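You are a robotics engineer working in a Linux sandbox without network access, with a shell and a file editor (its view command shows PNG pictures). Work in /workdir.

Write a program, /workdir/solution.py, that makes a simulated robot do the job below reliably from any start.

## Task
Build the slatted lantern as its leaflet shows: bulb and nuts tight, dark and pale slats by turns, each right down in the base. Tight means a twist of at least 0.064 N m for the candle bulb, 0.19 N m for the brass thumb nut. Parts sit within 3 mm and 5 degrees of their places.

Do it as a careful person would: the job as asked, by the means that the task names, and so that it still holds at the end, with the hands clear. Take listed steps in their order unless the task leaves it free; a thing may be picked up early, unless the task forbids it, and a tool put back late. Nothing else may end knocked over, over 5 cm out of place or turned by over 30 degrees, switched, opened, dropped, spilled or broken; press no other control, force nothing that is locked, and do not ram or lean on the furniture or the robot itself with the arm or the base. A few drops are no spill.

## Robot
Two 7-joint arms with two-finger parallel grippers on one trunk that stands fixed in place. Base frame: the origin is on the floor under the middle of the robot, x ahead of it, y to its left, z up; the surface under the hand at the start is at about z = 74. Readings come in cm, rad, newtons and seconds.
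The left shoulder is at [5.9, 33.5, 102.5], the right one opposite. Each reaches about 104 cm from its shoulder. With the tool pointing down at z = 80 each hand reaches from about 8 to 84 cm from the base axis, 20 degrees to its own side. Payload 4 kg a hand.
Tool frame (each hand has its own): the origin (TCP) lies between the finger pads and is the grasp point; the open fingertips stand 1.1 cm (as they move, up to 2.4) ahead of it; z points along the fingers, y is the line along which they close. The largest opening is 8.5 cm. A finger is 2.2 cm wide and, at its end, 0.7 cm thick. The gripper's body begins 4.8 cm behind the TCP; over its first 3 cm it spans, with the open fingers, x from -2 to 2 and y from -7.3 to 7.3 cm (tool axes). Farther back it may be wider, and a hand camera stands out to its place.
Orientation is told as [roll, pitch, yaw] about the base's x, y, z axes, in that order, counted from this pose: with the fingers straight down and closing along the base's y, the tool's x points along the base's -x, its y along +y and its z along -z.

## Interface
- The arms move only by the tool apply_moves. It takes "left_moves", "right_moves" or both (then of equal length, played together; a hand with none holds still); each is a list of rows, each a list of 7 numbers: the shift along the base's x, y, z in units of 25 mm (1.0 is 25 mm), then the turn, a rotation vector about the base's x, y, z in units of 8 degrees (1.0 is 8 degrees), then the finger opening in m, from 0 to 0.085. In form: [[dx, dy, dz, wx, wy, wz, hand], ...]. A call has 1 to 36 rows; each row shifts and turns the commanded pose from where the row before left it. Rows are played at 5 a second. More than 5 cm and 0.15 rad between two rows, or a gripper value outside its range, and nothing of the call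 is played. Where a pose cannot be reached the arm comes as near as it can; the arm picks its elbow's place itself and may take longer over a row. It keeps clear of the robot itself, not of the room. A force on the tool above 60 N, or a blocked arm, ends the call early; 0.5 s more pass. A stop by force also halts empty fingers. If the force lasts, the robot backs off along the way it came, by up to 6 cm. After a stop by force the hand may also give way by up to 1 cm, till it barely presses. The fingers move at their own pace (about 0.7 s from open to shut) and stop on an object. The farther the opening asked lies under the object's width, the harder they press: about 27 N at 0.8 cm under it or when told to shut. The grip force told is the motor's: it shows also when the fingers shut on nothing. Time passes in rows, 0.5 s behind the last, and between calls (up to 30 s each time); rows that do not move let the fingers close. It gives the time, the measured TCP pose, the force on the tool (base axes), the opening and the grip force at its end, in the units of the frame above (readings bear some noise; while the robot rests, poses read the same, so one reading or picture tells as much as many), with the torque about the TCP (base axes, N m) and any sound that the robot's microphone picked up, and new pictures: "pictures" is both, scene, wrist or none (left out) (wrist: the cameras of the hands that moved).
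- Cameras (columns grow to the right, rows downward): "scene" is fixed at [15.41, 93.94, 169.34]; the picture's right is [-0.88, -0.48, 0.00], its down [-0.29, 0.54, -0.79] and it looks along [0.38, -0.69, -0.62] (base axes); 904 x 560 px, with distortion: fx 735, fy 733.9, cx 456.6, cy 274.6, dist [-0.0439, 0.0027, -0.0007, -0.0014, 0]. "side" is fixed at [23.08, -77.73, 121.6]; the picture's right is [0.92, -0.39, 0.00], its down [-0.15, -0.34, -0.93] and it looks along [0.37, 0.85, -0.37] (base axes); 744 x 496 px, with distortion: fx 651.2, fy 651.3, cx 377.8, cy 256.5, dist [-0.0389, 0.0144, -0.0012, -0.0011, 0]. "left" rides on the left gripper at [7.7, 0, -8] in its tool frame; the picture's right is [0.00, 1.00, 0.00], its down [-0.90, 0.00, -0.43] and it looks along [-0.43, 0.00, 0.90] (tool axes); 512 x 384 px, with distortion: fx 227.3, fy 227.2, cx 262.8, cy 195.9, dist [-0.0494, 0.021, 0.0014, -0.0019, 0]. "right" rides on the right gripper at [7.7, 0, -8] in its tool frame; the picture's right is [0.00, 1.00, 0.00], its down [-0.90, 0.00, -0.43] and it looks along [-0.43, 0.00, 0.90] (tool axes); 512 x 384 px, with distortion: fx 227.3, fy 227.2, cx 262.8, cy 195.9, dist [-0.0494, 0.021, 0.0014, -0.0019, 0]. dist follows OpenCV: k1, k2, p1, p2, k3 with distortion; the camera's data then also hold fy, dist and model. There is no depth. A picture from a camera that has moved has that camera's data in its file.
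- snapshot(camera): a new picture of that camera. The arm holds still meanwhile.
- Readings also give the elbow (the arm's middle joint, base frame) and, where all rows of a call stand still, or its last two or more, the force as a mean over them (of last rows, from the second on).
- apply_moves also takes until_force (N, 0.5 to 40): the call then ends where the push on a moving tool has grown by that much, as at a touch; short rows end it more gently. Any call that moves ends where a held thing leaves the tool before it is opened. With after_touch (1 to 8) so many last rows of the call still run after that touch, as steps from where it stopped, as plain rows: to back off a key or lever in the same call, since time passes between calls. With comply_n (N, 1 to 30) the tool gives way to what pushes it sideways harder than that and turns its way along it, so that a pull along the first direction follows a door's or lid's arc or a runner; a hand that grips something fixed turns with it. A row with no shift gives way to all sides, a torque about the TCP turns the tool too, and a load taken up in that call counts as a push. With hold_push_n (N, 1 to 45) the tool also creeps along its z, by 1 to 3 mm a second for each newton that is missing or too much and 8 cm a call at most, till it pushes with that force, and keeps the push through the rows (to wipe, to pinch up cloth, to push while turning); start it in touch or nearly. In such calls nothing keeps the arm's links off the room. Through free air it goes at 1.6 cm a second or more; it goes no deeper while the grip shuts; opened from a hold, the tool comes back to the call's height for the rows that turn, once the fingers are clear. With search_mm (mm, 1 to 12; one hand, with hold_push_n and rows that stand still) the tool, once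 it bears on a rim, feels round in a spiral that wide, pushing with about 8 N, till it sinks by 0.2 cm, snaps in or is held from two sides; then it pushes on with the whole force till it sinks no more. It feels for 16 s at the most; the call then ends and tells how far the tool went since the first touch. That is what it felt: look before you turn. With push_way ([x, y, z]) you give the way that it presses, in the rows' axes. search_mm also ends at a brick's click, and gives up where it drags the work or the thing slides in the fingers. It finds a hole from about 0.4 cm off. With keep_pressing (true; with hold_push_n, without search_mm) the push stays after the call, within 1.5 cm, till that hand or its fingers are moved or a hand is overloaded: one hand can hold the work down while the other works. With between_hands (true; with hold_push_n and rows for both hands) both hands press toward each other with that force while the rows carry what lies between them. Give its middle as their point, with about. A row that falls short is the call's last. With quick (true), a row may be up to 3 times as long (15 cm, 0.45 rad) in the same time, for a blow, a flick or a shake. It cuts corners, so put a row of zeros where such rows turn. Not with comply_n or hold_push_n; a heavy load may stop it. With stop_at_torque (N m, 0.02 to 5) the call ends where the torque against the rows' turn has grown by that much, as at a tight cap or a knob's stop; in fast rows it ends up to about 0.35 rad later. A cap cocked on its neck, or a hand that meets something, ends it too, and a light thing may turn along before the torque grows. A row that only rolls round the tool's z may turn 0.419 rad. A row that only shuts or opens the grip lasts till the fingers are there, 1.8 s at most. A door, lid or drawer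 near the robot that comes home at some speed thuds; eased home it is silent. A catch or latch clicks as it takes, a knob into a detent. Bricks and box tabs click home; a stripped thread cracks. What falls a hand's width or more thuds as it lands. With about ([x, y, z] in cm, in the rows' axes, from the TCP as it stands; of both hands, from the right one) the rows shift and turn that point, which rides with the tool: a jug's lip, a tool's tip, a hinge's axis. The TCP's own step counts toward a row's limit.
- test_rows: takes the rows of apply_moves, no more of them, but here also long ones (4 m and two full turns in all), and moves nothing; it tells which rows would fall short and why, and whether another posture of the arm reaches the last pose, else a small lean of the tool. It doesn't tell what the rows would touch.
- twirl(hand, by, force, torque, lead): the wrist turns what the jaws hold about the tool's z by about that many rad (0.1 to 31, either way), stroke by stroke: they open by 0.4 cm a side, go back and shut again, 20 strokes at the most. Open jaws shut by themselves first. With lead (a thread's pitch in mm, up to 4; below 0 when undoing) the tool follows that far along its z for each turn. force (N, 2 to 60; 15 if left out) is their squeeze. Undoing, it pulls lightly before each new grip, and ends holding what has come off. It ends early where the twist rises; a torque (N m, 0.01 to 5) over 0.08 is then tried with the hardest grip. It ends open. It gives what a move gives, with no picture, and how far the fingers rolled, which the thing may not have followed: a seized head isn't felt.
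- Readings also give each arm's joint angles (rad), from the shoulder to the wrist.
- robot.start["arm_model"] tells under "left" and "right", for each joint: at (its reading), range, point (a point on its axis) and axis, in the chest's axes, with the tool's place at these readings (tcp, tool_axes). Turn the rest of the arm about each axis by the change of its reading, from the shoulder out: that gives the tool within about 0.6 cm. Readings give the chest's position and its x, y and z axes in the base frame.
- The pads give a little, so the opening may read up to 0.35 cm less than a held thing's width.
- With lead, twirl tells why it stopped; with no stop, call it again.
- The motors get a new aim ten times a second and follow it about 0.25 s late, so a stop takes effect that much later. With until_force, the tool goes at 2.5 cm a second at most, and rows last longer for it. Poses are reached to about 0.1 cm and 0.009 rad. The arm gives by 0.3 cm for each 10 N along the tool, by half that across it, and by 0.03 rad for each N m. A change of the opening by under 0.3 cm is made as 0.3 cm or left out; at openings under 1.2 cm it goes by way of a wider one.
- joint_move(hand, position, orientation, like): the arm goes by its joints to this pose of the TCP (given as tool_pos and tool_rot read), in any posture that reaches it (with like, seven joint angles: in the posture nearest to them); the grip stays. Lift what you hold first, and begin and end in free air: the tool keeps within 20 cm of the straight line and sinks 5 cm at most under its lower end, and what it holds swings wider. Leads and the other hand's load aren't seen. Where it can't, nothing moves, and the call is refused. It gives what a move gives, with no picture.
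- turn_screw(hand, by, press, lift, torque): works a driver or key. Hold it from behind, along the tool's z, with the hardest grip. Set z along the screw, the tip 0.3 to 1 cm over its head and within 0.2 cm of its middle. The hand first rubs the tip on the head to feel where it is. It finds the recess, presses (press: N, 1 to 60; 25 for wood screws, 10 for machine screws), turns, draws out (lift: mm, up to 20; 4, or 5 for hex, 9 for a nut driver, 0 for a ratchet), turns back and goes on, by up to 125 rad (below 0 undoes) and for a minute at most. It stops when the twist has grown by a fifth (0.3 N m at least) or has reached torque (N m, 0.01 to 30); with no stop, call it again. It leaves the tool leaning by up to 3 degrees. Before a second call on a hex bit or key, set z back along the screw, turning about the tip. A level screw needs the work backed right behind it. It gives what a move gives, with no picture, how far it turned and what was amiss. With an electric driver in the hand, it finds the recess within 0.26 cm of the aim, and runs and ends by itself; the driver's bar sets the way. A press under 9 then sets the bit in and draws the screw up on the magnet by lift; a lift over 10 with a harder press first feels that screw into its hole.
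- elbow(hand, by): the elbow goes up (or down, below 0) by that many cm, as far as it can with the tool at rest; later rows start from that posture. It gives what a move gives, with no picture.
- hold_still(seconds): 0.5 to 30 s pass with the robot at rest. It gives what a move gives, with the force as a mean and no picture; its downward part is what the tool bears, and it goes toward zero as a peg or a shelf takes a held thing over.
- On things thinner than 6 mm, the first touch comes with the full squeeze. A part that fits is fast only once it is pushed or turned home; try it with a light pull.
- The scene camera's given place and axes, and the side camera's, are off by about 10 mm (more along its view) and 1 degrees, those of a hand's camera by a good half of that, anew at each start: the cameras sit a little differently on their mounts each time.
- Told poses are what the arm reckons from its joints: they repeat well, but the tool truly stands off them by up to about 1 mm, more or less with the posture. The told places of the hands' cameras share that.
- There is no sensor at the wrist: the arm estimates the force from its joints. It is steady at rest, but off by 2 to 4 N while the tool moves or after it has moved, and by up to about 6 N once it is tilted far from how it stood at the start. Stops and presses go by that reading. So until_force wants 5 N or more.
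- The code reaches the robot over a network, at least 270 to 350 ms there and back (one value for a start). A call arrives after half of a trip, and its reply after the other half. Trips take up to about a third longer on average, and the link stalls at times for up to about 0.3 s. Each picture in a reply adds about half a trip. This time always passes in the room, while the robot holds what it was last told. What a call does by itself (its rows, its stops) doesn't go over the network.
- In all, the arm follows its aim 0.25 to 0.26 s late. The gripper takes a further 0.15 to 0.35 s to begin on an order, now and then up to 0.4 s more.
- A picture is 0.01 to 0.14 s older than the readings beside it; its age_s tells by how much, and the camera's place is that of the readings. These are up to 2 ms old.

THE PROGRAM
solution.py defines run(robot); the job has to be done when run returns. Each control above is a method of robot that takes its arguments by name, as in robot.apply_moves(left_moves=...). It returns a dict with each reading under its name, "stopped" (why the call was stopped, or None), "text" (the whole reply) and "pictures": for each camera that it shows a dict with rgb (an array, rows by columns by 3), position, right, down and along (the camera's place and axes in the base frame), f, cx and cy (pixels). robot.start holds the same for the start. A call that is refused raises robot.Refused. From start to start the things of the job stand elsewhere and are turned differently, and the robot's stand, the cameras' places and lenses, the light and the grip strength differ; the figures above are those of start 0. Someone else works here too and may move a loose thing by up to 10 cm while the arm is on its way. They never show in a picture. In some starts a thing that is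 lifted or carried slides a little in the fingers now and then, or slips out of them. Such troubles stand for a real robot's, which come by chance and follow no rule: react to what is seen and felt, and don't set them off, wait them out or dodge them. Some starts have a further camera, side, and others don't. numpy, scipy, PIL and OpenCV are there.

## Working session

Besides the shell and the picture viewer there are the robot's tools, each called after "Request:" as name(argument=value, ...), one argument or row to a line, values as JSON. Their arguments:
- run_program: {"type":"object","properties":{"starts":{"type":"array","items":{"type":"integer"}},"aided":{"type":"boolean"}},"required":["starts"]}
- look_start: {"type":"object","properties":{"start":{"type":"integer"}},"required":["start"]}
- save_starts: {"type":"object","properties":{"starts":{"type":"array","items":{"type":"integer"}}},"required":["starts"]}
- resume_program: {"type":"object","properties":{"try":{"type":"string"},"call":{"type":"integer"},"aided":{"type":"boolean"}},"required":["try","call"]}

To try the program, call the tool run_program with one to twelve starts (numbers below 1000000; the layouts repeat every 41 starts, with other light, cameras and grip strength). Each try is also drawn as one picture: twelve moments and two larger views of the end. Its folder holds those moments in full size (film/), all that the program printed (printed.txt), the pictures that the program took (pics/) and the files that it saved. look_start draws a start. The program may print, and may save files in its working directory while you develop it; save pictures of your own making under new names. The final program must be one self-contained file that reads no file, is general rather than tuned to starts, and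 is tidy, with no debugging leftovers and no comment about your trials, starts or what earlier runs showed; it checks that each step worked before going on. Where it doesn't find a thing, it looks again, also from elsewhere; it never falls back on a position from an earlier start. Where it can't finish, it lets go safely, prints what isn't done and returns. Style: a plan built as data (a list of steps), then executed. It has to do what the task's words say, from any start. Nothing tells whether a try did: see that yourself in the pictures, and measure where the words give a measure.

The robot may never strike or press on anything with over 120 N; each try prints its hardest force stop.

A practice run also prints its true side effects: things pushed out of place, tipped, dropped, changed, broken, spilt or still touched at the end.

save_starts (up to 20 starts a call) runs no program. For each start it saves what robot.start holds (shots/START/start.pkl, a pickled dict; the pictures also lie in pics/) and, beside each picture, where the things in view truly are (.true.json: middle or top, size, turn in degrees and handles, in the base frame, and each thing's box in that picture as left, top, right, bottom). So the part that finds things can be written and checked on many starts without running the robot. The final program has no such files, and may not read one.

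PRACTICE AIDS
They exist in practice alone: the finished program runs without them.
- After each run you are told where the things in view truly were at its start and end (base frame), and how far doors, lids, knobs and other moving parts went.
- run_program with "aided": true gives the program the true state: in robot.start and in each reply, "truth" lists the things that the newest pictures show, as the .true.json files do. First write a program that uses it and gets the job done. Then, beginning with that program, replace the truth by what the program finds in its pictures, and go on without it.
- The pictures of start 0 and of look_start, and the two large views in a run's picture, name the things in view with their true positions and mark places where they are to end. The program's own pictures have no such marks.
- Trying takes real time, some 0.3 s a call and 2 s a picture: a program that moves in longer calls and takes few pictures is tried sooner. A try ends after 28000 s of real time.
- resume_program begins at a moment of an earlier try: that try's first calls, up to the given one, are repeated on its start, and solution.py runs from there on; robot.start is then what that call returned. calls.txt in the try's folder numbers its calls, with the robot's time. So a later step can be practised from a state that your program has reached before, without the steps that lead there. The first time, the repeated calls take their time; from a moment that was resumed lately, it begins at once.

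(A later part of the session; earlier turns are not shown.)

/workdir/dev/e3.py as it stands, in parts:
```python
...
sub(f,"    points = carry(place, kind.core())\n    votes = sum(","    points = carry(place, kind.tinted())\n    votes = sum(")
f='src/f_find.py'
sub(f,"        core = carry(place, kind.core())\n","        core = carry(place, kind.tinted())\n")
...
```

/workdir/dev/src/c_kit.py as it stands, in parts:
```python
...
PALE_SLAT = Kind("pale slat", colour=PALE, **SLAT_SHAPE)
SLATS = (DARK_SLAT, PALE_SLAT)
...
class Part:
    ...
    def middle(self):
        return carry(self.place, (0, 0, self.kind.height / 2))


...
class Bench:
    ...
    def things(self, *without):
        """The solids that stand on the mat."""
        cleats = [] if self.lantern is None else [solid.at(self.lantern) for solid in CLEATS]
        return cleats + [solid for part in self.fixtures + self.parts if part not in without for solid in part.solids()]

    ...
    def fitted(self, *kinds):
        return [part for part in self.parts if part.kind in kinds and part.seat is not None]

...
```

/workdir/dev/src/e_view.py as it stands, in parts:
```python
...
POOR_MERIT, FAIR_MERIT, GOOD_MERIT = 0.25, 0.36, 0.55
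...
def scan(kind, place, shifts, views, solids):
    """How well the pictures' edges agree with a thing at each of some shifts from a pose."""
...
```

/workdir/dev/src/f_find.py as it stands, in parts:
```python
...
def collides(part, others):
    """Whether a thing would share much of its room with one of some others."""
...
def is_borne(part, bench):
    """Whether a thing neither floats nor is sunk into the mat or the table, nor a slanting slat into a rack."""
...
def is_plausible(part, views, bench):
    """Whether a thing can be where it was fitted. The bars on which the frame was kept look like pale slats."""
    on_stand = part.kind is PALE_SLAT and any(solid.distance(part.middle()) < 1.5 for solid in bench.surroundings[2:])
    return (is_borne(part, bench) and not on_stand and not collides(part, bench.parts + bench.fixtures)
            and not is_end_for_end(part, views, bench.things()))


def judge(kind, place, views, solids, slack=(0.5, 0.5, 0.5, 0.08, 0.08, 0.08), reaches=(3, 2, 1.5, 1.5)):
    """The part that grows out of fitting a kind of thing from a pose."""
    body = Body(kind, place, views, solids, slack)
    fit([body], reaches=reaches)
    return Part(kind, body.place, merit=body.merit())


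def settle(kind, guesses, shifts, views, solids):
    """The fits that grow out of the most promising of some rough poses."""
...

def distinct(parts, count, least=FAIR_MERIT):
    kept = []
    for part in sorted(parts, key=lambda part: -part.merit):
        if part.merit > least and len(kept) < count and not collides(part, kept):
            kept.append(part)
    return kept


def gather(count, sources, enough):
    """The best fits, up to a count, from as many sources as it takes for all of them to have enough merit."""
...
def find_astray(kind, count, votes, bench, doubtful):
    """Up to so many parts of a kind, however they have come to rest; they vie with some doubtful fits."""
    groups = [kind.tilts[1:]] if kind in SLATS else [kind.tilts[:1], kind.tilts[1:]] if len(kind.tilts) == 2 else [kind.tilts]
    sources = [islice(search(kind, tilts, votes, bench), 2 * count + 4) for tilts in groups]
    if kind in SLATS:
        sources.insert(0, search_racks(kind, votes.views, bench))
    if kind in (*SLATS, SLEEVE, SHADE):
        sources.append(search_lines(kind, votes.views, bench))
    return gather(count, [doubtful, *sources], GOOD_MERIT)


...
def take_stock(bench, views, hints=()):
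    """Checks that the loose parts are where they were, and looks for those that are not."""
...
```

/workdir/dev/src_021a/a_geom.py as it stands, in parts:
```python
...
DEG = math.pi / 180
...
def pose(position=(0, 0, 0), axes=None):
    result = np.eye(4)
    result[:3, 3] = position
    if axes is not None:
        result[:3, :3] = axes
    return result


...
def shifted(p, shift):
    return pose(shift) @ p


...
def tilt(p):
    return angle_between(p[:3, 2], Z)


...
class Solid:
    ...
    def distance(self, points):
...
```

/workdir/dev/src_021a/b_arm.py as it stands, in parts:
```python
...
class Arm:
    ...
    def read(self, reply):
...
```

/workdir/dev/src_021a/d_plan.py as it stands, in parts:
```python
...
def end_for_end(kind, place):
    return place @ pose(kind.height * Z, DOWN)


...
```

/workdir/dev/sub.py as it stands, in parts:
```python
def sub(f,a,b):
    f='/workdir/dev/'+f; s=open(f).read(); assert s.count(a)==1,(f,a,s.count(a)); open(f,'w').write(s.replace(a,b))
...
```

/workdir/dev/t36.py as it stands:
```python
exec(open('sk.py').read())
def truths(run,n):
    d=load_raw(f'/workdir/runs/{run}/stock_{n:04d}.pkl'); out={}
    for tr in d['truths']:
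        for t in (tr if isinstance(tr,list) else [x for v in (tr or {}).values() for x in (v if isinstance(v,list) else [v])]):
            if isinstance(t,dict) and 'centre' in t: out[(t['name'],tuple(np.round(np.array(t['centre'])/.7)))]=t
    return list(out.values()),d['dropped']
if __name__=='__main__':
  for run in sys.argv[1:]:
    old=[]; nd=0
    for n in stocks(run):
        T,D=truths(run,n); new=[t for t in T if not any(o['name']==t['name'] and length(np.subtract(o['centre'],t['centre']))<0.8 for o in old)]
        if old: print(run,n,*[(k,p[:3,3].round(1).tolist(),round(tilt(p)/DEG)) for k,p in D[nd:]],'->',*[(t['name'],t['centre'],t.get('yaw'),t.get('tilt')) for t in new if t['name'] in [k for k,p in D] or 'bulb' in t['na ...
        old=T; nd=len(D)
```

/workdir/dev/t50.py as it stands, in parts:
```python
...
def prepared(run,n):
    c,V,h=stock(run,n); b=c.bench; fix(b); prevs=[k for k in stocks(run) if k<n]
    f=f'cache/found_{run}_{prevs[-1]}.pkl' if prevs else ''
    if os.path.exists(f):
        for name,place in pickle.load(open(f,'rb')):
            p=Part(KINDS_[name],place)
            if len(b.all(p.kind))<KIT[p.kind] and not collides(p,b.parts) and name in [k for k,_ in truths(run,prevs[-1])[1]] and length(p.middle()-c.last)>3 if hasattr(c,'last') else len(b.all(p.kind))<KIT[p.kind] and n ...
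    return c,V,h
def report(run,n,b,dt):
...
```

```bash
cd /workdir/dev; cp -r src src_021b; cat sub.py; cat t50.py; cat t13.py; cat stub.py; cat dbg.py; cat inject.py; cat mk.sh
```

```text
def sub(f,a,b):
    f='/workdir/dev/'+f; s=open(f).read(); assert s.count(a)==1,(f,a,s.count(a)); open(f,'w').write(s.replace(a,b))
def cut(f,a,b,new):
    f='/workdir/dev/'+f; s=open(f).read(); i=s.index(a); j=s.index(b,i+1) if b else len(s); open(f,'w').write(s[:i]+new+s[j:])
# evaluation of take_stock on the drop data: python t50.py RUN[:n,n] ...
exec(open('t36.py').read().split("if __name__")[0])
if os.environ.get('X'): exec(open(os.environ['X']).read())
def fix(b):
    t=b.surroundings[0]; lo,hi=t.extent(); b.surroundings[0]=box((lo[0],hi[0]),(lo[1],hi[1]),(0,b.floor-MAT_THICKNESS))
def prepared(run,n):
    c,V,h=stock(run,n); b=c.bench; fix(b); prevs=[k for k in stocks(run) if k<n]
    f=f'cache/found_{run}_{prevs[-1]}.pkl' if prevs else ''
    if os.path.exists(f):
        for name,place in pickle.load(open(f,'rb')):
            p=Part(KINDS_[name],place)
            if len(b.all(p.kind))<KIT[p.kind] and not collides(p,b.parts) and name in [k for k,_ in truths(run,prevs[-1])[1]] and length(p.middle()-c.last)>3 if hasattr(c,'last') else len(b.all(p.kind))<KIT[p.kind] and not collides(p,b.parts): b.parts.append(p)
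    return c,V,h
def report(run,n,b,dt):
    T,D=truths(run,n); out=[]
    for t in T:
        k=KINDS_.get(t['name'])
        if k in KIT and t['centre'][2]>70:
            d=[length(p.middle()-t['centre']) for p in b.all(k)]
            if not d or min(d)>0.75: out.append(f"MISS {t['name']} {t['centre']} tilt {t.get('tilt')} yaw {t.get('yaw')}")
    for p in b.loose(*KIT):
        d=[length(p.middle()-t['centre']) for t in T if t['name']==p.kind.name]
        if p.kind is not NUT and (not d or min(d)>0.75): out.append(f"FALSE {p.kind.name} {p.middle()} tilt {tilt(p.place)/DEG:.0f} merit {p.merit:.2f}")
        elif p.kind is not NUT and p.kind.name==(D[-1][0] if D else '') and tilt(p.place)>3*DEG: out.append(f"ok {p.kind.name} tilt {tilt(p.place)/DEG:.0f} err {min(d):.2f} merit {p.merit:.2f}")
    print(run,n,f'cpu {dt:.0f} nuts {len(b.all(NUT))}',' | '.join(out),flush=True)
if __name__=='__main__':
  for a in sys.argv[1:]:
    run,_,ns=a.partition(':')
    for n in [int(x) for x in ns.split(',')] if ns else stocks(run)[1:]:
        c,V,h=prepared(run,n); t=time.process_time(); take_stock(c.bench,V,h); report(run,n,c.bench,time.process_time()-t)
        pickle.dump([(p.kind.name,p.place) for p in c.bench.loose(*KIT)],open(f'cache/found_{run}_{n}.pkl','wb'))
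from off import *
TR=pickle.load(open('cache/bulbs.pkl','rb'))
for run in [r for r in RUNS if r.split('start')[1] in sys.argv[1:]]:
    V,L=survey2(run); tb=truth_bench(truth_of_run(run)); T0=time.time(); tb.loose(BULB)[0].place=TR[run]
    b=map_bench([V[:7],V[7:]]); T1=time.time(); take_stock(b,V); print(run,'%.0f %.0f s'%(T1-T0,time.time()-T1),end=' ')
    off=b.lantern[:3,3]-tb.lantern[:3,3]; last=None
    for q in b.fixtures+b.parts:
        k=q.kind; mid=q.middle(); T=[t for t in tb.parts+tb.fixtures if t.kind is k]
        t=min(T,key=lambda t:length(mid-t.middle())) if T else None; e=length(mid-t.middle()-off) if T else 9
        if k in (HOLDER,BULB,NUT) or q.merit<.5 or e>.3: print(('' if k is last else k.name[-6:]+':')+f'{q.merit*100:.0f}',f'e{e*10:.1f}' if e<1 else ','.join(f'{v:.1f}' for v in mid-(0,tb.lantern[1,3]-1,0)),f't{tilt(q.place)/DEG:.0f}' if tilt(q.place)>2.5*DEG else '',end=';'); last=k
    print('' if len(b.parts)==20 and len(b.fixtures)==4 else 'MISSING',flush=True)
    pickle.dump((b.lantern,[(p.kind.name,p.place) for p in b.parts+b.fixtures]),open(f'cache/{run}.pkl','wb'))
# kinematic dry run of the plan on saved surveys
exec(open("off.py").read())
import types,copy
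class Refused(Exception): pass
class Fake:
    Refused=Refused
    def __init__(s,start):
        s.start=start; s.t=0; s.calls=0; s.pics=0; s.strokes=0
    def bind(s,cell):
        s.cell=cell; s.T={a.side:a.tool.copy() for a in cell.arms}; s.op={a.side:8.5 for a in cell.arms}; s.sq={a.side:0 for a in cell.arms}; s.q={a.side:a.joints[6] for a in cell.arms}
    def reply(s,stopped=None,text=''):
        r={'stopped':stopped,'text':text,'time':s.t,'fingers rolled':0.1}; s.calls+=1; s.t+=0.85
        for a in s.cell.arms:
            T=s.T[a.side]; j=np.zeros(7); j[6]=min(s.q[a.side],3.05)
            for k,v in dict(tool_pos=T[:3,3],tool_rot=Rotation.from_matrix(T[:3,:3]@DOWN).as_euler('xyz'),contact_force=[0,0,0],torque=[0,0,0],opening=s.op[a.side],finger_force=s.sq[a.side],elbow=a.elbow_for(T)).items(): r[f'{a.side}_{k}']=v
            r[f'{a.side}_joint angles']=j
        return r
    def apply_moves(s,left_moves=None,right_moves=None,**o):
        for a,rows in zip(s.cell.arms,(left_moves,right_moves)):
            if rows is None: continue
            assert 1<=len(rows)<=36
            for r in rows:
                T=s.T[a.side]; d=np.array(r[:3])*2.5; w=np.array(r[3:6])*8*DEG
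                rolls=length(d)<0.01 and length(np.cross(w,T[:3,2]))<1e-4
                assert length(d)<=5.001 and length(w)<=(0.45 if 'quick' in o else 0.1501),(d,w)
                T=s.T[a.side]=pose(T[:3,3]+d,turn(w)@T[:3,:3]); s.t+=max(0.2,length(w)/1.1,length(d)/2.5 if 'until_force' in o else 0)/(2 if left_moves and right_moves else 1)
                s.q[a.side]+=wrap(a.wrist_joints(T)[1]-s.q[a.side])
                if a.stretch(T)>73.3 or not -3.1<s.q[a.side]<3.55: print('   !! reach',a.side,desc(T),round(a.stretch(T),1),round(s.q[a.side],2))
                g=r[6]*100
                if length(d)+length(w)==0 and g<s.op[a.side]-0.3 and not s.sq[a.side]: s.op[a.side]=g+SQUEEZE if g>0 else 0.5; s.sq[a.side]=20; s.t+=1
                elif not s.sq[a.side] or g>s.op[a.side]: s.op[a.side]=g; s.sq[a.side]=0
                b=s.cell.other(a)
                if s.cell.bench and not MEET[0] and rb(a,[T],b,s.T[b.side])<0.5: print('   !! arms close',a.side,desc(T),desc(s.T[b.side]))
        if 'quick' in o and (left_moves or right_moves)[0][6]<0.024:
            s.strokes+=sum(length(np.array(r[3:6]))*8*DEG for r in (left_moves or right_moves))
            s.op['left' if left_moves else 'right']=2.4
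            if s.strokes>36: s.strokes=0; return s.reply('torque')
        return s.reply()
    def hold_still(s,seconds): s.t+=seconds; return s.reply()
    def twirl(s,hand,**o): s.t+=90; s.sq[hand]=0; s.op[hand]=4.3; return s.reply('x','torque asked for')
rb=room_between
def sight(self,part,arms,*a,**k):
    self.robot.pics+=len(arms); self.robot.t+=0.5*len(arms)
    if self.carrier() and part is self.carrier().held.part and len(arms)>1 and VERB: print('      sight',[desc(a.tool) for a in arms])
    return types.SimpleNamespace(merit=lambda:0.8,seen=1,is_there=lambda:True)
Cell.sight=sight
is_tight=lambda *a:True
VERB=False
KINDS.update({k.name:k for k in (NUT,RACK,HOLDER,BASE)})
def bench_of(run):
    tb=truth_bench(truth_of_run(run)); lan,parts=pickle.load(open(f'cache/{run}.pkl','rb'))
    b=Bench(lan[2,3]-2.4,lan,tb.mat.at(pose((0,0,lan[2,3]-77.6)))); (near,right,_),(far,left,_)=b.mat.extent()
    b.surroundings=[box((near - 4.5, far + 30), (right - 3, left + 3), (0, b.floor - MAT_THICKNESS)),bar((far + 3.3, 0, b.floor - 1.5), (far + 18.3, 0, b.floor + 26), 1, 70)]
    for n,p in parts:
        k=KINDS[n]
        if k in KIT: b.parts.append(Part(k,p)); b.surroundings+=[s.at(p) for s in k.stand]
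        else: b.fixtures.append(Part(k,p,seat=p))
    return b
_pick=pick
def pick(cell,tr):
    print('    pick',tr.arm.side,desc(tr.pick),'held',desc(inverse(tr.held.offset)),'open',tr.opening,'cost %.2f'%tr.cost); _pick(cell,tr)
_ins=insert
def insert(cell,arm,seat):
    _ins(cell,arm,seat); print('    put ',desc(arm.tool),'| watch',desc(cell.other(arm).tool))
    arm.held.part.place=seat.goal(cell.bench)
MEET=[0]
_ho=hand_over
def hand_over(cell,choice,interim):
    MEET[0]=1; t=time.time(); r=_ho(cell,choice,interim); MEET[0]=0; print('    handover',r,len(choice),'cpu %.1f'%(time.time()-t)); return r
_bh=best_handover
def best_handover(g,t,b,c):
    r=_bh(g,t,b,c)
    if r: print('    meet',g.side,desc(r[0]),'| take',desc(r[1]),'| grip',desc(inverse(r[2].offset)),r[2].width)
    return r
_bs=best_stroke
def best_stroke(*a):
    arm,st=_bs(*a); print('    stroke',arm and arm.side,len(st)-1,st and desc(st[0])); return arm,st
_bsh=best_shove
def best_shove(arms,b,part):
    t=time.time(); arm,op,path=_bsh(arms,b,part) or (None,None,None); print('cpu',time.time()-t); print('    shove',arm and (arm.side,desc(path[0]),(path[-1]-path[0])[:3,3]))
    if arm: d=(path[-1]-path[0])[:3,3]; part.after=shifted(part.place,d-1.3*unit(d))
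    return arm and (arm,op,path)
def survey(self,hints=()):
    for p in self.bench.parts:
        if hasattr(p,'after'): p.place=p.after; del p.after
    for a in self.arms: a.set_grip(8.5)
Cell.survey=survey
def dry(run,skip_bulb=False,only=None):
    s=int(run.split('start')[1]); r=Fake(pickle.load(open(f'/workdir/shots/{s%41%40}/start.pkl','rb'))); cell=Cell(r); r.bind(cell); cell.bench=bench_of(run); cell.surveys=2
    if skip_bulb: cell.bench.all(BULB)[0].place=cell.bench.all(HOLDER)[0].place@pose(.3*Z)
    print('=====',run,cell.bench.lantern[:3,3])
    for st in make_plan()[1:only]:
        t0=time.time(); t1=r.t; print(' ',st.title)
        try: st.action(cell,st.seat)
        except Trouble as e: print('  TROUBLE',e); return
        print(f'      cpu {time.time()-t0:.1f} sim {r.t-t1:.0f}',flush=True)
    print('TOTAL',round(r.t),r.calls,r.pics)
if __name__=='__main__':
    for run in RUNS:
        if run.split('start')[1] in sys.argv[1:]: dry(run,'skip' in sys.argv,4 if 'bulb' in sys.argv else None)


# ---- development harness ----
import sys, time, pickle, traceback, io
np.set_printoptions(precision=2, suppress=True, linewidth=220)
RESUME = globals().get('RESUME')          # (folder, step number)
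STOP_AT = globals().get('STOP_AT', 99)
def desc(T):
    s, y = swing_and_yaw(T[:3, :3]); return f'{T[:3,3].round(2)} yaw {y/DEG:.0f} lean {length(s)/DEG:.0f}'
def pdesc(T):
    return f'{T[:3,3].round(2)} ax {(np.arcsin(np.clip(T[:2,2],-1,1))/DEG).round(1)} tilt {tilt(T)/DEG:.1f} hd {heading(T)/DEG:.1f}'
def extra(rep):
    return ' | '.join(l for l in rep['text'].split('\n') if l and not l.startswith(('left_', 'right_', 'time', 'chest', 'left joints', 'right joints', 'picture')))
class Proxy:
    def __init__(s, robot, n=0):
        s.r = robot; s.n = n; s.start = robot.start; s.Refused = robot.Refused; s.t = robot.start.get('time', 0); s.f = open('moves.txt', 'w', buffering=1); s.pics = 0; s.truth = None; s.truths = []
    def __getattr__(s, name):
        fn = getattr(s.r, name)
        def call(**kw):
            s.n += 1; rep = fn(**kw); s.t = rep.get('time', s.t)
            if rep.get('truth'): s.truth = rep['truth']
            if name == 'snapshot': s.truths = (s.truths + [rep.get('truth')])[-14:]
            if name == 'snapshot':
                s.pics += 1; print(s.n, 'snap', kw['camera'], s.pics, file=s.f); return rep
            sides = [x for x in ('left', 'right') if kw.get(x + '_moves') or kw.get('hand') == x] or ['left', 'right']
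            for x in sides:
                T = pose(rep[x + '_tool_pos'], Rotation.from_euler('xyz', rep[x + '_tool_rot']).as_matrix() @ DOWN)
                print(s.n, f't={s.t}', name, x[0], len(kw.get(x + '_moves') or ()), {k: v for k, v in kw.items() if 'moves' not in k} or '', desc(T), 'f', rep[x + '_contact_force'], 'tq', rep[x + '_torque'],
                      'op', rep[x + '_opening'], 'sq', rep[x + '_finger_force'], 'q', np.array(rep[x + '_joint angles']), extra(rep)[:260], file=s.f)
            if name == 'twirl': print('    twirl', s.n, extra(rep), [k for k in rep if not k.startswith(('left', 'right'))])
            if 'sound' in rep['text'] or 'thud' in rep['text'] or 'crack' in rep['text']: print('    SOUND', s.n, extra(rep)[:200])
            return rep
        return call
KINDS_ = {k.name: k for k in [*KIT, BASE, RACK, HOLDER, FINGERS]}
class Pk(pickle.Pickler):
    def persistent_id(s, o):
        return ('kind', o.name) if isinstance(o, Kind) else ('robot', 0) if isinstance(o, Proxy) else None
    def reducer_override(s, o):
        if type(o) in (Cell, Arm, Bench, Part, Hold, Solid):
            return dict, ([('__cls', type(o).__name__)],), None, None, iter([(k, v) for k, v in o.__dict__.items() if k != 'reply'])
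        return NotImplemented
def load_cell(f, robot):
    class U(pickle.Unpickler):
        def persistent_load(s, p): return KINDS_[p[1]] if p[0] == 'kind' else robot
    seen = {}
    def mk(o):
        if isinstance(o, dict) and '__cls' in o:
            if id(o) not in seen:
                c = globals()[o['__cls']]; x = seen[id(o)] = c.__new__(c)
                x.__dict__.update({k: mk(v) for k, v in o.items() if k != '__cls'})
            return seen[id(o)]
        return type(o)(mk(v) for v in o) if type(o) in (list, tuple) else o
    raw = U(open(f, 'rb')).load()
    return mk(raw)
def wrapf(name, post=None, pre=None, owner=None):
    old = getattr(owner, name) if owner else globals()[name]
    def new(*a, **k):
        st = pre(*a, **k) if pre else None
        t0 = time.process_time(); r = old(*a, **k)
        if post: post(r, st, time.process_time() - t0, *a, **k)
        return r
    setattr(owner, name, new) if owner else globals().__setitem__(name, new)
SIGHTS = [0]
def pre_sight(cell, part, arms, *a, **k):
    SIGHTS[0] += 1
    Pk(open(f'sight_{cell.robot.n:03d}.pkl', 'wb')).dump(dict(cell=cell, part=part, arms=[x.side for x in arms], args=a, kw=k, pic=cell.robot.pics))
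    return part.place.copy()
def post_sight(body, was, dt, cell, part, arms, *a, **k):
    d = part.place[:3, 3] - was[:3, 3]
    print(f'    sight {cell.robot.n} {"".join(x.side[0] for x in arms)} {part.kind.name}: {pdesc(part.place)} moved {d} {gap_between(was, part.place)[1]/DEG:.1f}deg merit {body.merit():.2f} agr {body.agreement:.2f} seen {body.seen:.2f} cpu {dt:.1f}',
          *[f'| {g.kind.name} off {(g.place[:3,3]-g.seat[:3,3])} {wrap(heading(g.place)-heading(g.seat))/DEG:.1f}' for g in cell.bench.fitted(FRAME, COLLAR) if g is not part and len(arms) > 1 and (g.kind is FRAME) == (part.kind in (NUT, *SLATS))])
wrapf('sight', post_sight, pre_sight, Cell)
def post_survey(r, st, dt, cell, *a):
    print(f'    survey cpu {dt:.0f} lantern {pdesc(cell.bench.lantern)}')
    for p in cell.bench.parts + cell.bench.fixtures[1:]:
        if (p.seat is None or p.kind is HOLDER) and (p.kind not in (SLEEVE, *SLATS) or cell.surveys > 1): print(f'      {p.kind.name} {pdesc(p.place)} {p.merit:.2f}')
def pre_stock(bench, views, hints=()):
    P = CELL[0].robot; Pk(open(f'stock_{P.n:04d}.pkl', 'wb')).dump(dict(cell=CELL[0], hints=list(hints), pic=P.pics, places=[v.place for v in views], screens=[v.screens for v in views], truths=P.truths, dropped=DROPPED[:]))
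CELL = [None]; DROPPED = []
wrapf('survey', post_survey, lambda cell, *a: CELL.__setitem__(0, cell), Cell)
wrapf('take_stock', None, pre_stock)
wrapf('pick', None, lambda cell, tr: print('    pick', cell.robot.n, tr.arm.side, desc(tr.pick), 'held', desc(inverse(tr.held.offset)), 'open', tr.opening, 'cost %.2f' % tr.cost))
wrapf('lower', lambda r, st, dt, arm, goal, force: print(f'    lower {arm.robot.n} short {arm.load()[2,3]-goal[2,3]:.2f} miss {(arm.load()[:2,3]-goal[:2,3])} f {arm.force} op {arm.opening} {"TOUCH" if arm.reply["stopped"] else ""}'))
wrapf('steer', lambda r, n, dt, arm, goal: print(f'    steer {arm.robot.n} x{arm.robot.n-n} miss {arm.load()[:3,3]-goal[:3,3]} ax {(arm.load()[:2,2]-goal[:2,2])/DEG} tool {desc(arm.tool)}'), lambda arm, goal: arm.robot.n)
wrapf('is_tight', lambda r, n, dt, arm, *a: print(f'    is_tight {n}-{arm.robot.n} ->', r), lambda arm, *a: arm.robot.n)
wrapf('best_handover', lambda r, st, dt, g, t, b, c: print('    meet', g.robot.n, g.side, len(c), r and f'{desc(r[0])} | take {desc(r[1])} | grip {desc(inverse(r[2].offset))} {r[2].width}', f'cpu {dt:.1f}'))
wrapf('best_shove', lambda r, st, dt, *a: print('    shove', r and (r[0].side, r[1], desc(r[2][0]), (r[2][-1] - r[2][0])[:3, 3]), f'cpu {dt:.1f}'))
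wrapf('best_stroke', lambda r, st, dt, *a: print('    stroke', r[0] and r[0].side, len(r[1]) - 1, r[1] and desc(r[1][0]), f'cpu {dt:.1f}'))
wrapf('watch', lambda r, st, dt, cell, worker, *a: print('    watch', cell.robot.n, desc(cell.other(worker).tool), f'cpu {dt:.1f}'), None, Cell)
wrapf('recover', None, lambda cell, seat: print('  RECOVER', cell.robot.n))
_carry_out = carry_out
def carry_out(cell, step):
    n = cell.number = getattr(cell, 'number', -1) + 1
    if n >= STOP_AT: raise SystemExit
    Pk(open(f'state_{n:02d}.pkl', 'wb')).dump(cell)
    print(f'STEP {n} call {cell.robot.n} t={cell.robot.t} real {time.time()-T0:.0f}: {step.title}')
    return _carry_out(cell, step)
_run, _Cell, _make_plan = run, Cell, make_plan
def run(robot):
    global T0, Cell, make_plan
    T0 = time.time(); out = sys.stdout; sys.stdout = open('log.txt', 'w', buffering=1); p = Proxy(robot)
    if RESUME:
        cell = load_cell(f'/workdir/runs/{RESUME[0]}/state_{RESUME[1]:02d}.pkl', p); cell.number = RESUME[1] - 1; p.n = RESUME[2]
        for a in cell.arms: a.reply = robot.start
        Cell = lambda r: cell; make_plan = lambda: _make_plan()[RESUME[1]:]
    try: _run(p)
    except SystemExit: print('stopped early')
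    except Exception: traceback.print_exc(file=sys.stdout)
    print(f'END call {p.n} t={p.t} real {time.time()-T0:.0f} pics {p.pics}')
    sys.stdout.close(); sys.stdout = out
    L = open('log.txt').read().split('\n')
    print('\n'.join(l[:160] for l in L if l and not l.startswith((' ', 'STEP')))[-1200:])

# ---- practice drops ----
import random
RND = random.Random(); BUDGET = [None]
DROP = globals().get('DROP', lambda kind: False); EARLY = globals().get('EARLY', 0.5)
def post_hold(r, st, dt, arm, held):
    if not RND.__dict__.get('seeded'): RND.seed(int(abs(arm.robot.start['left_tool_pos'][0] * 1e4 + arm.robot.start['right_tool_pos'][2] * 1e2))); RND.seeded = True
    BUDGET[0] = (RND.uniform(4, 8) if RND.random() < EARLY else RND.uniform(8, 55 if held.part.kind in SLATS else 42)) if DROP(held.part.kind) else None
wrapf('take_hold', post_hold)
_go = Arm.go
def go(arm, path, **o):
    if arm.held and BUDGET[0] is not None and path:
        last, out = arm.tool, []
        for p in [q for a, b in zip([arm.tool] + path, path) for q in line(a, b, 1.0)]:
            BUDGET[0] -= length(p[:3, 3] - last[:3, 3]); last = p
            if BUDGET[0] < 0:
                kick = np.array([RND.gauss(0, 1), RND.gauss(0, 1), 0]) * 0.25 / max(arm.held.part.kind.height, 6)
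                _go(arm, out[1::2] + [turned(p, kick, p[:3, 3])]); BUDGET[0] = None
                part = arm.held.part; DROPPED.append((part.kind.name, arm.load())); print('  DROP', arm.robot.n, part.kind.name, pdesc(arm.load()))
                arm.set_grip(arm.opening + 1.5); arm.robot.hold_still(seconds=1.0)
                arm.set_grip(arm.held.width - SQUEEZE)
                raise Trouble(f'the {part.kind.name} was dropped')
            out.append(p)
    return _go(arm, path, **o)
Arm.go = go
_let_go = let_go
def let_go(arm):
    if not any(a.held for a in CELL[0].arms if a is not arm): BUDGET[0] = None
    _let_go(arm)
#!/bin/bash
# mk.sh files... : src + files -> solution.py
cd /workdir/dev; cat src/[a-z]_*.py "$@" > ../solution.py
```

```bash
cd /workdir/dev; cat > e4.py <<'EOF'
from sub import *
f='src/f_find.py'
sub(f,'''    """Whether a thing can be where it was fitted. The bars on which the frame was kept look like pale slats."""
    on_stand = part.kind is PALE_SLAT and any(solid.distance(part.middle()) < 1.5 for solid in bench.surroundings[2:])
    return (is_borne(part, bench) and not on_stand and not collides(part, bench.parts + bench.fixtures)
''','''    """Whether a thing can be where it was fitted. The frame's stand and the table's far edge look like pale slats."""
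    mistaken = part.kind is PALE_SLAT and (any(solid.distance(part.middle()) < 1.5 for solid in bench.surroundings[2:])
                                           or part.middle()[0] > bench.area[0][1] - 1.5)
    return (is_borne(part, bench) and not mistaken and not collides(part, bench.parts + bench.fixtures)
''')
sub(f,'''def distinct(parts,''','''def slide_along(slat, views, bench):
    """A slat that does not stand, shifted along its length and turned end for end to where it fits best."""
    if slat.kind not in SLATS or tilt(slat.place) < 15 * DEG:
        return slat
    shifts = np.outer(np.arange(-4, 4.1, 0.2), slat.place[:3, 2])
    fits = settle(slat.kind, [slat.place, end_for_end(slat.kind, slat.place)], shifts, views, bench.things())
    return max([slat] + [part for part in fits if is_plausible(part, views, bench)], key=lambda part: part.merit)


def distinct(parts,''')
sub(f,'''    return gather(count, [doubtful, *sources], GOOD_MERIT)''','''    return [slide_along(part, votes.views, bench) for part in gather(count, [doubtful, *sources], GOOD_MERIT)]''')
EOF
python e4.py; export OMP_NUM_THREADS=1; ls ../runs | tr '\n' ' '
(timeout 560 python t50.py 018_start16:422 019_start20 019_start21 > /tmp/a.txt 2>&1 & timeout 560 python t50.py 019_start23 019_start25 017_start22:21,47 > /tmp/b.txt 2>&1; wait); cat /tmp/a.txt /tmp/b.txt
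```

```text
003_start4 004_start4 005_start4 006_start0 006_start19 006_start2 006_start22 006_start6 006_start9 007_start4 008_start4 009_start4 009_start6 010_start4 011_start4 012_start4 013_start42 013_start43 013_start48 013_start51 013_start52 013_start54 013_start62 013_start66 013_start74 013_start76 013_start80 013_start81 014_start10 014_start11 014_start4 014_start5 015_start10 015_start12 015_start13 015_start9 016_start12 016_start13 016_start15 016_start9 017_start0 017_start22 017_start76 017_start80 018_start16 018_start17 018_start18 018_start4 019_start20 019_start21 019_start23 019_start25 020_start121 020_start84 020_start88 020_start97 018_start16 422 cpu 19 nuts 4 MISS pale slat [59.8, -24.9, 78.6] tilt 90 yaw -28.0 | ok pale slat tilt 19 err 0.15 merit 0.71 | FALSE pale slat [ 61.01 -22.46  78.81] tilt 92 merit 0.61
019_start20 58 cpu 3 nuts 4 
019_start20 94 cpu 2 nuts 4 
019_start20 130 cpu 3 nuts 4 ok corner sleeve tilt 90 err 0.10 merit 0.73
019_start20 167 cpu 2 nuts 4 ok corner sleeve tilt 89 err 0.10 merit 0.73
019_start20 203 cpu 2 nuts 4 ok corner sleeve tilt 90 err 0.06 merit 0.73
019_start20 239 cpu 3 nuts 4 ok corner sleeve tilt 90 err 0.09 merit 0.65 | ok corner sleeve tilt 91 err 0.14 merit 0.70
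019_start20 275 cpu 2 nuts 4 
019_start20 312 cpu 4 nuts 4 
019_start20 348 cpu 2 nuts 4 
019_start20 386 cpu 2 nuts 4 
019_start21 59 cpu 3 nuts 4 
019_start21 95 cpu 4 nuts 4 ok opal shade tilt 90 err 0.16 merit 0.83
019_start21 131 cpu 2 nuts 4 
019_start21 169 cpu 2 nuts 4 
019_start21 205 cpu 3 nuts 4 ok corner sleeve tilt 91 err 0.12 merit 0.82
019_start21 241 cpu 21 nuts 4 ok corner sleeve tilt 91 err 0.13 merit 0.80 | FALSE corner sleeve [72.39 20.83 75.9 ] tilt 90 merit 0.50
019_start21 278 cpu 2 nuts 4 FALSE corner sleeve [72.42 20.67 75.86] tilt 90 merit 0.47
019_start21 318 cpu 3 nuts 4 FALSE corner sleeve [72.41 20.41 75.85] tilt 89 merit 0.49
019_start21 354 cpu 3 nuts 4 FALSE corner sleeve [72.45 20.39 75.82] tilt 89 merit 0.48
019_start21 392 cpu 3 nuts 4 FALSE corner sleeve [72.41 20.41 75.81] tilt 89 merit 0.47 | ok candle bulb tilt 94 err 0.18 merit 0.74
019_start23 64 cpu 2 nuts 4 
019_start23 100 cpu 2 nuts 4 
019_start23 134 cpu 2 nuts 4 
019_start23 172 cpu 2 nuts 4 
019_start23 208 cpu 2 nuts 4 
019_start23 244 cpu 2 nuts 4 
019_start23 283 cpu 17 nuts 3 MISS top frame [64.3, 17.3, 78.6] tilt 157 yaw 106.0
019_start23 312 cpu 15 nuts 3 MISS top frame [64.3, 17.3, 78.6] tilt 157 yaw 106.0
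019_start23 339 cpu 13 nuts 3 MISS top frame [64.3, 17.3, 78.6] tilt 157 yaw 106.0
019_start23 377 cpu 15 nuts 3 MISS top frame [64.3, 17.3, 78.6] tilt 157 yaw 106.0 | ok candle bulb tilt 98 err 0.13 merit 0.61
019_start25 59 cpu 2 nuts 4 
019_start25 95 cpu 4 nuts 4 ok opal shade tilt 90 err 0.16 merit 0.80
019_start25 132 cpu 21 nuts 4 FALSE corner sleeve [77.22 25.78 76.43] tilt 87 merit 0.39
019_start25 169 cpu 18 nuts 4 FALSE corner sleeve [71.73 21.   75.98] tilt 88 merit 0.45
019_start25 206 cpu 19 nuts 4 FALSE corner sleeve [77.36 26.02 75.97] tilt 89 merit 0.47 | FALSE corner sleeve [71.75 21.03 75.93] tilt 88 merit 0.36
019_start25 242 cpu 20 nuts 4 FALSE corner sleeve [72.59 20.01 75.94] tilt 91 merit 0.50 | FALSE corner sleeve [77.34 25.89 76.  ] tilt 89 merit 0.45
019_start25 279 cpu 18 nuts 4 FALSE corner sleeve [71.51 20.54 75.97] tilt 90 merit 0.48
019_start25 315 cpu 16 nuts 4 FALSE corner sleeve [71.59 20.54 75.91] tilt 90 merit 0.51
019_start25 352 cpu 20 nuts 4 FALSE corner sleeve [71.59 20.5  75.94] tilt 90 merit 0.48
019_start25 389 cpu 18 nuts 4 FALSE corner sleeve [71.53 20.65 75.89] tilt 90 merit 0.47 | FALSE corner sleeve [76.66 26.16 76.24] tilt 87 merit 0.36 | ok candle bulb tilt 96 err 0.24 merit 0.77
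Traceback (most recent call last):
  File "/workdir/dev/t50.py", line 30, in <module>
    c,V,h=prepared(run,n); t=time.process_time(); take_stock(c.bench,V,h); report(run,n,c.bench,time.process_time()-t)
                                                                           ~~~~~~^^^^^^^^^^^^^^^^^^^^^^^^^^^^^^^^^^^^^
  File "/workdir/dev/t50.py", line 15, in report
    T,D=truths(run,n); out=[]
        ~~~~~~^^^^^^^
  File "<string>", line 4, in truths
KeyError: 'truths'
```

```bash
cd /workdir/dev; export OMP_NUM_THREADS=1; cat > t55.py <<'EOF'
exec(open('t50.py').read().split("if __name__=='__main__':\n  for a")[0])
run,n='018_start16',422
c,V,h=prepared(run,n); b=c.bench
old=slide_along
def slide_along(slat,views,bench):
    if slat.kind in SLATS and tilt(slat.place)>15*DEG:
        shifts = np.outer(np.arange(-4, 4.1, 0.2), slat.place[:3, 2])
        for pl in slat.place,end_for_end(slat.kind,slat.place):
            print(np.round(scan(slat.kind,pl,shifts,views,bench.things())*100).astype(int))
        for d in (-3.2,-3,-2.8,-2.6,2.6,2.8,3):
            p=judge(slat.kind,shifted(slat.place,d*slat.place[:3,2]),views,bench.things()); print(d,p.merit,p.middle(),is_plausible(p,views,bench),is_borne(p,bench))
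    return old(slat,views,bench)
take_stock(b,V,h); report(run,n,b,0)
EOF
python t55.py
```

```text
[48 50 51 52 54 56 59 59 57 56 58 58 57 57 58 59 60 59 59 60 61 61 59 56 54 53 52 50 48 47 46 44 42 41 41 40 39 38 37 36 35]
[51 51 51 51 53 54 55 55 53 53 54 53 53 53 54 55 55 55 55 55 55 54 53 52 50 48 47 45 44 43 42 41 40 39 38 36 35 34 34 33 31]
-3.2 0.7280305025883086 [ 59.74 -24.81  78.85] True True
-3 0.7402082718074178 [ 59.75 -24.8   78.84] True True
-2.8 0.7454607313220533 [ 59.75 -24.8   78.84] True True
-2.6 0.7474514282088849 [ 59.75 -24.8   78.85] True True
2.6 0.5532709580418886 [ 62.15 -20.28  78.75] True True
2.8 0.5523494837459433 [ 62.35 -19.9   78.72] True True
3 0.5496787120123449 [ 62.45 -19.71  78.73] True True
018_start16 422 cpu 0 nuts 4 MISS pale slat [59.8, -24.9, 78.6] tilt 90 yaw -28.0 | ok pale slat tilt 19 err 0.15 merit 0.71 | FALSE pale slat [ 61.01 -22.46  78.81] tilt 92 merit 0.61
```

```bash
cd /workdir/dev; export OMP_NUM_THREADS=1; cat > e5.py <<'EOF'
from sub import *
f='src/f_find.py'
sub(f,'''    shifts = np.outer(np.arange(-4, 4.1, 0.2), slat.place[:3, 2])
    fits = settle(slat.kind, [slat.place, end_for_end(slat.kind, slat.place)], shifts, views, bench.things())
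''','''    fits = [judge(slat.kind, place @ pose(slide * Z), views, bench.things())
            for place, slide in product((slat.place, end_for_end(slat.kind, slat.place)), np.arange(-3.6, 3.7, 0.6))]
''')
EOF
python e5.py; (timeout 560 python t50.py 018_start16 > /tmp/a.txt 2>&1 & timeout 560 python t13.py 42 43 48 51 52 54 62 66 74 76 80 81 0 6 19 22 > /tmp/b.txt 2>&1; wait); cat /tmp/a.txt /tmp/b.txt
```

```text
018_start16 189 cpu 5 nuts 4 
018_start16 224 cpu 3 nuts 4 
018_start16 259 cpu 3 nuts 4 
018_start16 295 cpu 6 nuts 4 ok pale slat tilt 19 err 0.13 merit 0.71
018_start16 330 cpu 3 nuts 4 
018_start16 386 cpu 12 nuts 4 ok dark slat tilt 28 err 0.32 merit 0.65
018_start16 422 cpu 19 nuts 4 ok pale slat tilt 19 err 0.15 merit 0.71 | ok pale slat tilt 90 err 0.30 merit 0.75
006_start0 16 5 s holder:76 e0.8 ;e bulb:70 e0.5 t98;mb nut:82 79.3,-20.1,75.9 ;78 54.7,22.1,75.9 ;72 49.3,-6.1,74.8 ;56 49.5,15.2,75.2 t91;
006_start6 18 5 s holder:45 e1.2 ;e slat:46 e2.5 ;45 e0.8 ;e bulb:71 e1.2 ;mb nut:78 57.3,13.8,75.9 ;74 55.2,-5.7,75.9 ;74 71.6,-21.9,75.9 ;53 49.6,17.2,75.3 t93;
006_start19 17 5 s holder:72 e0.8 ;e bulb:71 e1.0 t47;mb nut:75 56.8,18.5,76.0 ;74 54.0,12.0,76.0 ;71 82.8,-20.4,76.0 ;67 51.4,-14.1,76.0 ;
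006_start22 18 6 s holder:85 e0.6 ;e bulb:63 e0.5 t84;mb nut:81 81.6,-21.1,76.0 ;79 53.4,-7.6,76.0 ;77 54.0,11.9,76.0 ;77 54.0,17.9,76.0 ;
013_start42 17 5 s holder:81 e0.7 ;e slat:49 e1.9 ;e bulb:68 e0.4 t97;mb nut:77 54.1,11.8,76.0 ;77 78.9,-23.3,76.0 ;75 49.6,-8.6,74.9 ;75 52.4,18.2,76.0 ;
013_start43 18 5 s holder:76 e0.7 ;k slat:49 e0.9 ;e slat:47 e1.8 ;e bulb:72 e0.8 t98;mb nut:83 82.9,-18.3,76.0 ;78 53.7,23.0,76.0 ;71 57.5,-11.7,76.0 ;67 47.6,12.2,74.9 t178;
013_start48 19 5 s holder:67 e1.7 ;e slat:47 e2.4 ;42 e0.6 ;e bulb:69 e1.2 t97;mb nut:75 52.4,19.3,75.9 ;74 54.0,11.9,75.9 ;73 52.0,-6.2,75.9 ;67 73.9,-16.0,75.9 ;
013_start51 18 5 s holder:50 e1.4 ;e bulb:73 e1.3 ;mb nut:79 54.1,11.9,75.9 ;75 82.7,-16.4,75.9 ;74 51.3,-10.2,75.9 ;74 52.0,21.7,75.9 ;
013_start52 20 4 s holder:78 e0.7 ;e slat:44 e1.7 ;e bulb:84 e0.2 ;mb nut:81 53.9,26.3,75.9 ;77 54.1,12.0,75.9 ;77 54.9,-8.9,75.9 ;76 81.8,-20.4,75.9 ;
013_start54 18 4 s holder:47 e0.7 ;e slat:43 e1.1 t3;38 e1.3 ;e bulb:71 e1.1 ;mb nut:74 51.8,12.3,75.9 ;73 51.3,20.7,75.9 ;69 81.4,-20.7,75.9 ;69 52.5,-14.2,75.9 ;
013_start62 18 5 s holder:49 e0.4 ;e slat:47 e2.0 ;47 e1.1 ;42 e2.0 ;e bulb:85 e0.6 ;mb nut:81 70.8,-17.7,76.0 ;79 56.8,15.2,76.0 ;74 56.0,-11.7,76.0 ;67 49.6,22.5,75.3 t91;
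013_start66 18 5 s holder:77 e0.4 ;e slat:44 e2.5 ;e bulb:81 e0.4 ;mb nut:79 77.2,-20.7,75.9 ;75 55.0,13.5,75.9 ;74 54.1,-9.9,75.9 ;74 54.1,18.1,75.9 ;
013_start74 20 5 s holder:83 e0.6 ;e bulb:72 e0.6 t95;mb nut:82 57.9,12.3,75.9 ;80 74.9,-21.8,75.9 ;78 54.4,25.5,75.9 ;77 55.3,-7.7,75.9 ;
013_start76 19 5 s holder:80 e0.2 ;e bulb:71 e0.2 t94;mb nut:82 59.5,16.6,76.0 ;81 52.1,-7.8,76.0 ;80 75.2,-22.9,76.0 ;78 54.0,12.0,76.0 ;
013_start80 20 5 s holder:82 e0.6 ;e bulb:75 e0.7 t96;mb nut:81 53.9,12.1,76.0 ;79 51.9,26.9,76.0 ;77 69.7,-21.3,76.0 ;76 49.2,-6.9,74.9 ;
013_start81 22 5 s holder:73 e0.7 ;k slat:40 e0.7 ;e slat:49 e0.5 ;e bulb:66 e0.1 t99;mb nut:72 54.0,11.9,76.2 ;72 78.7,-21.3,76.2 ;70 54.6,23.9,76.2 ;70 49.4,-7.8,75.1 ;
```

```bash
cd /workdir/dev; export OMP_NUM_THREADS=1; (timeout 500 python stub.py 43 80 > /tmp/a.txt 2>&1 & timeout 500 python stub.py 62 19 > /tmp/b.txt 2>&1; wait); grep -h -E "=====|TOTAL|TROUBLE|!!|Error" /tmp/a.txt /tmp/b.txt; ./mk.sh dbg.py; python -c "import ast;ast.parse(open('../solution.py').read())"; rm -rf src_021; cp -r src src_021
```

```text
===== 013_start43 [66.96  5.93 77.6 ]
  TROUBLE no thumb nut can be taken to its place
===== 013_start80 [66.93 -8.89 77.6 ]
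   !! reach right [ 50.5 -37.7 104.4] yaw 7 lean 1 55.4 -3.29
   !! reach right [ 51.8 -36.5 103.9] yaw 13 lean 2 56.2 -3.18
TOTAL 1518 428 190
===== 006_start19 [66.98  1.03 77.59]
TOTAL 1524 423 189
===== 013_start62 [67.02 -3.85 77.59]
   !! reach right [ 51.8 -33.6 102.4] yaw 7 lean 1 55.1 -3.39
   !! reach right [ 53.  -32.3 102. ] yaw 13 lean 2 56.0 -3.27
   !! reach right [ 54.2 -31.1 101.6] yaw 20 lean 4 56.9 -3.16
TOTAL 1503 433 187
```

```bash
cd /workdir/dev; grep -B25 "TROUBLE" /tmp/a.txt | cut -c1-200; cat t41.py
```

```text
    stroke left 9 [72.5 11.4 94.5] yaw -135 lean 15
      cpu 0.6 sim 141
  nut onto the far right rod
    pick right [ 82.1 -13.1  78. ] yaw -15 lean 30 held [-0.8  0.   2.8] yaw 0 lean 30 open 4.2 cost 0.28
    put  [71.9  0.1 94.5] yaw 0 lean 30 | watch [ 68.8  14.8 105.6] yaw -75 lean 35
      cpu 1.1 sim 48
  screw the far right nut tight
    stroke left 6 [72.2 -0.  94.6] yaw -165 lean 20
      cpu 0.5 sim 168
  nut onto the near left rod
    pick left [57.4 -6.7 77.9] yaw 0 lean 5 held [-0.1  0.   2.7] yaw 0 lean 5 open 4.2 cost 0.65
    put  [61.  11.7 94.5] yaw 30 lean 5 | watch [ 46.   11.7 105.6] yaw 0 lean 35
      cpu 1.1 sim 33
  screw the near left nut tight
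    stroke left 21 [61.2 11.7 94.5] yaw -60 lean 0
      cpu 0.5 sim 109
  nut onto the near right rod
    pick right [46.3 16.4 76.5] yaw 30 lean 58 held [ 1.6  0.  -0.7] yaw 0 lean 120 open 4.2 cost 3.36
    put  [ 72.4 -10.7  77.7] yaw -74 lean 30 | watch [60.7 -9.6 93.2] yaw 0 lean 20
    pick right [72.1 -9.4 78. ] yaw -74 lean 15 held [1.6 0.  0.6] yaw 0 lean 105 open 4.2 cost 3.29
    put  [71.6 -8.9 77.7] yaw 155 lean 15 | watch [ 45.  44. 103.] yaw 30 lean 0
    pick right [72.3 -9.8 78.4] yaw 157 lean 21 held [2.1 0.  1.6] yaw 0 lean 75 open 4.2 cost 3.26
    put  [72.  -9.7 78.2] yaw 90 lean 15 | watch [60.5 -8.6 93.2] yaw 0 lean 20
    pick right [ 72.  -10.   77.8] yaw -90 lean 30 held [-1.5  0.   1.9] yaw 0 lean 60 open 4.2 cost 1.30
    put  [ 72.  -10.   77.5] yaw -90 lean 30 | watch [60.5 -8.6 93.2] yaw 0 lean 20
  TROUBLE no thumb nut can be taken to its place
exec(open('sk.py').read())
import time
for run in sys.argv[1:]:
    n=stocks(run)[-1]; c,V,h=stock(run,n); b=c.bench
    t=b.surroundings[0]; lo,hi=t.extent(); b.surroundings[0]=box((lo[0],hi[0]),(lo[1],hi[1]),(0,b.floor-MAT_THICKNESS))
    take_stock(b,V,h)
    for p in b.loose(NUT):
        print(pdesc(p.place),p.merit)
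        t0=time.time()
        for s in stopovers(b,p):
            tr=best_transfer(c.arms,b,[p],s.goal(b),s.gate,makeshift_grips(NUT))
            if tr: print('  ->',pdesc(s.goal(b)),tr.arm.side,desc(tr.pick),desc(inverse(tr.held.offset)),tr.cost); break
        else: print('  none')
        print('  cpu',time.time()-t0)
```

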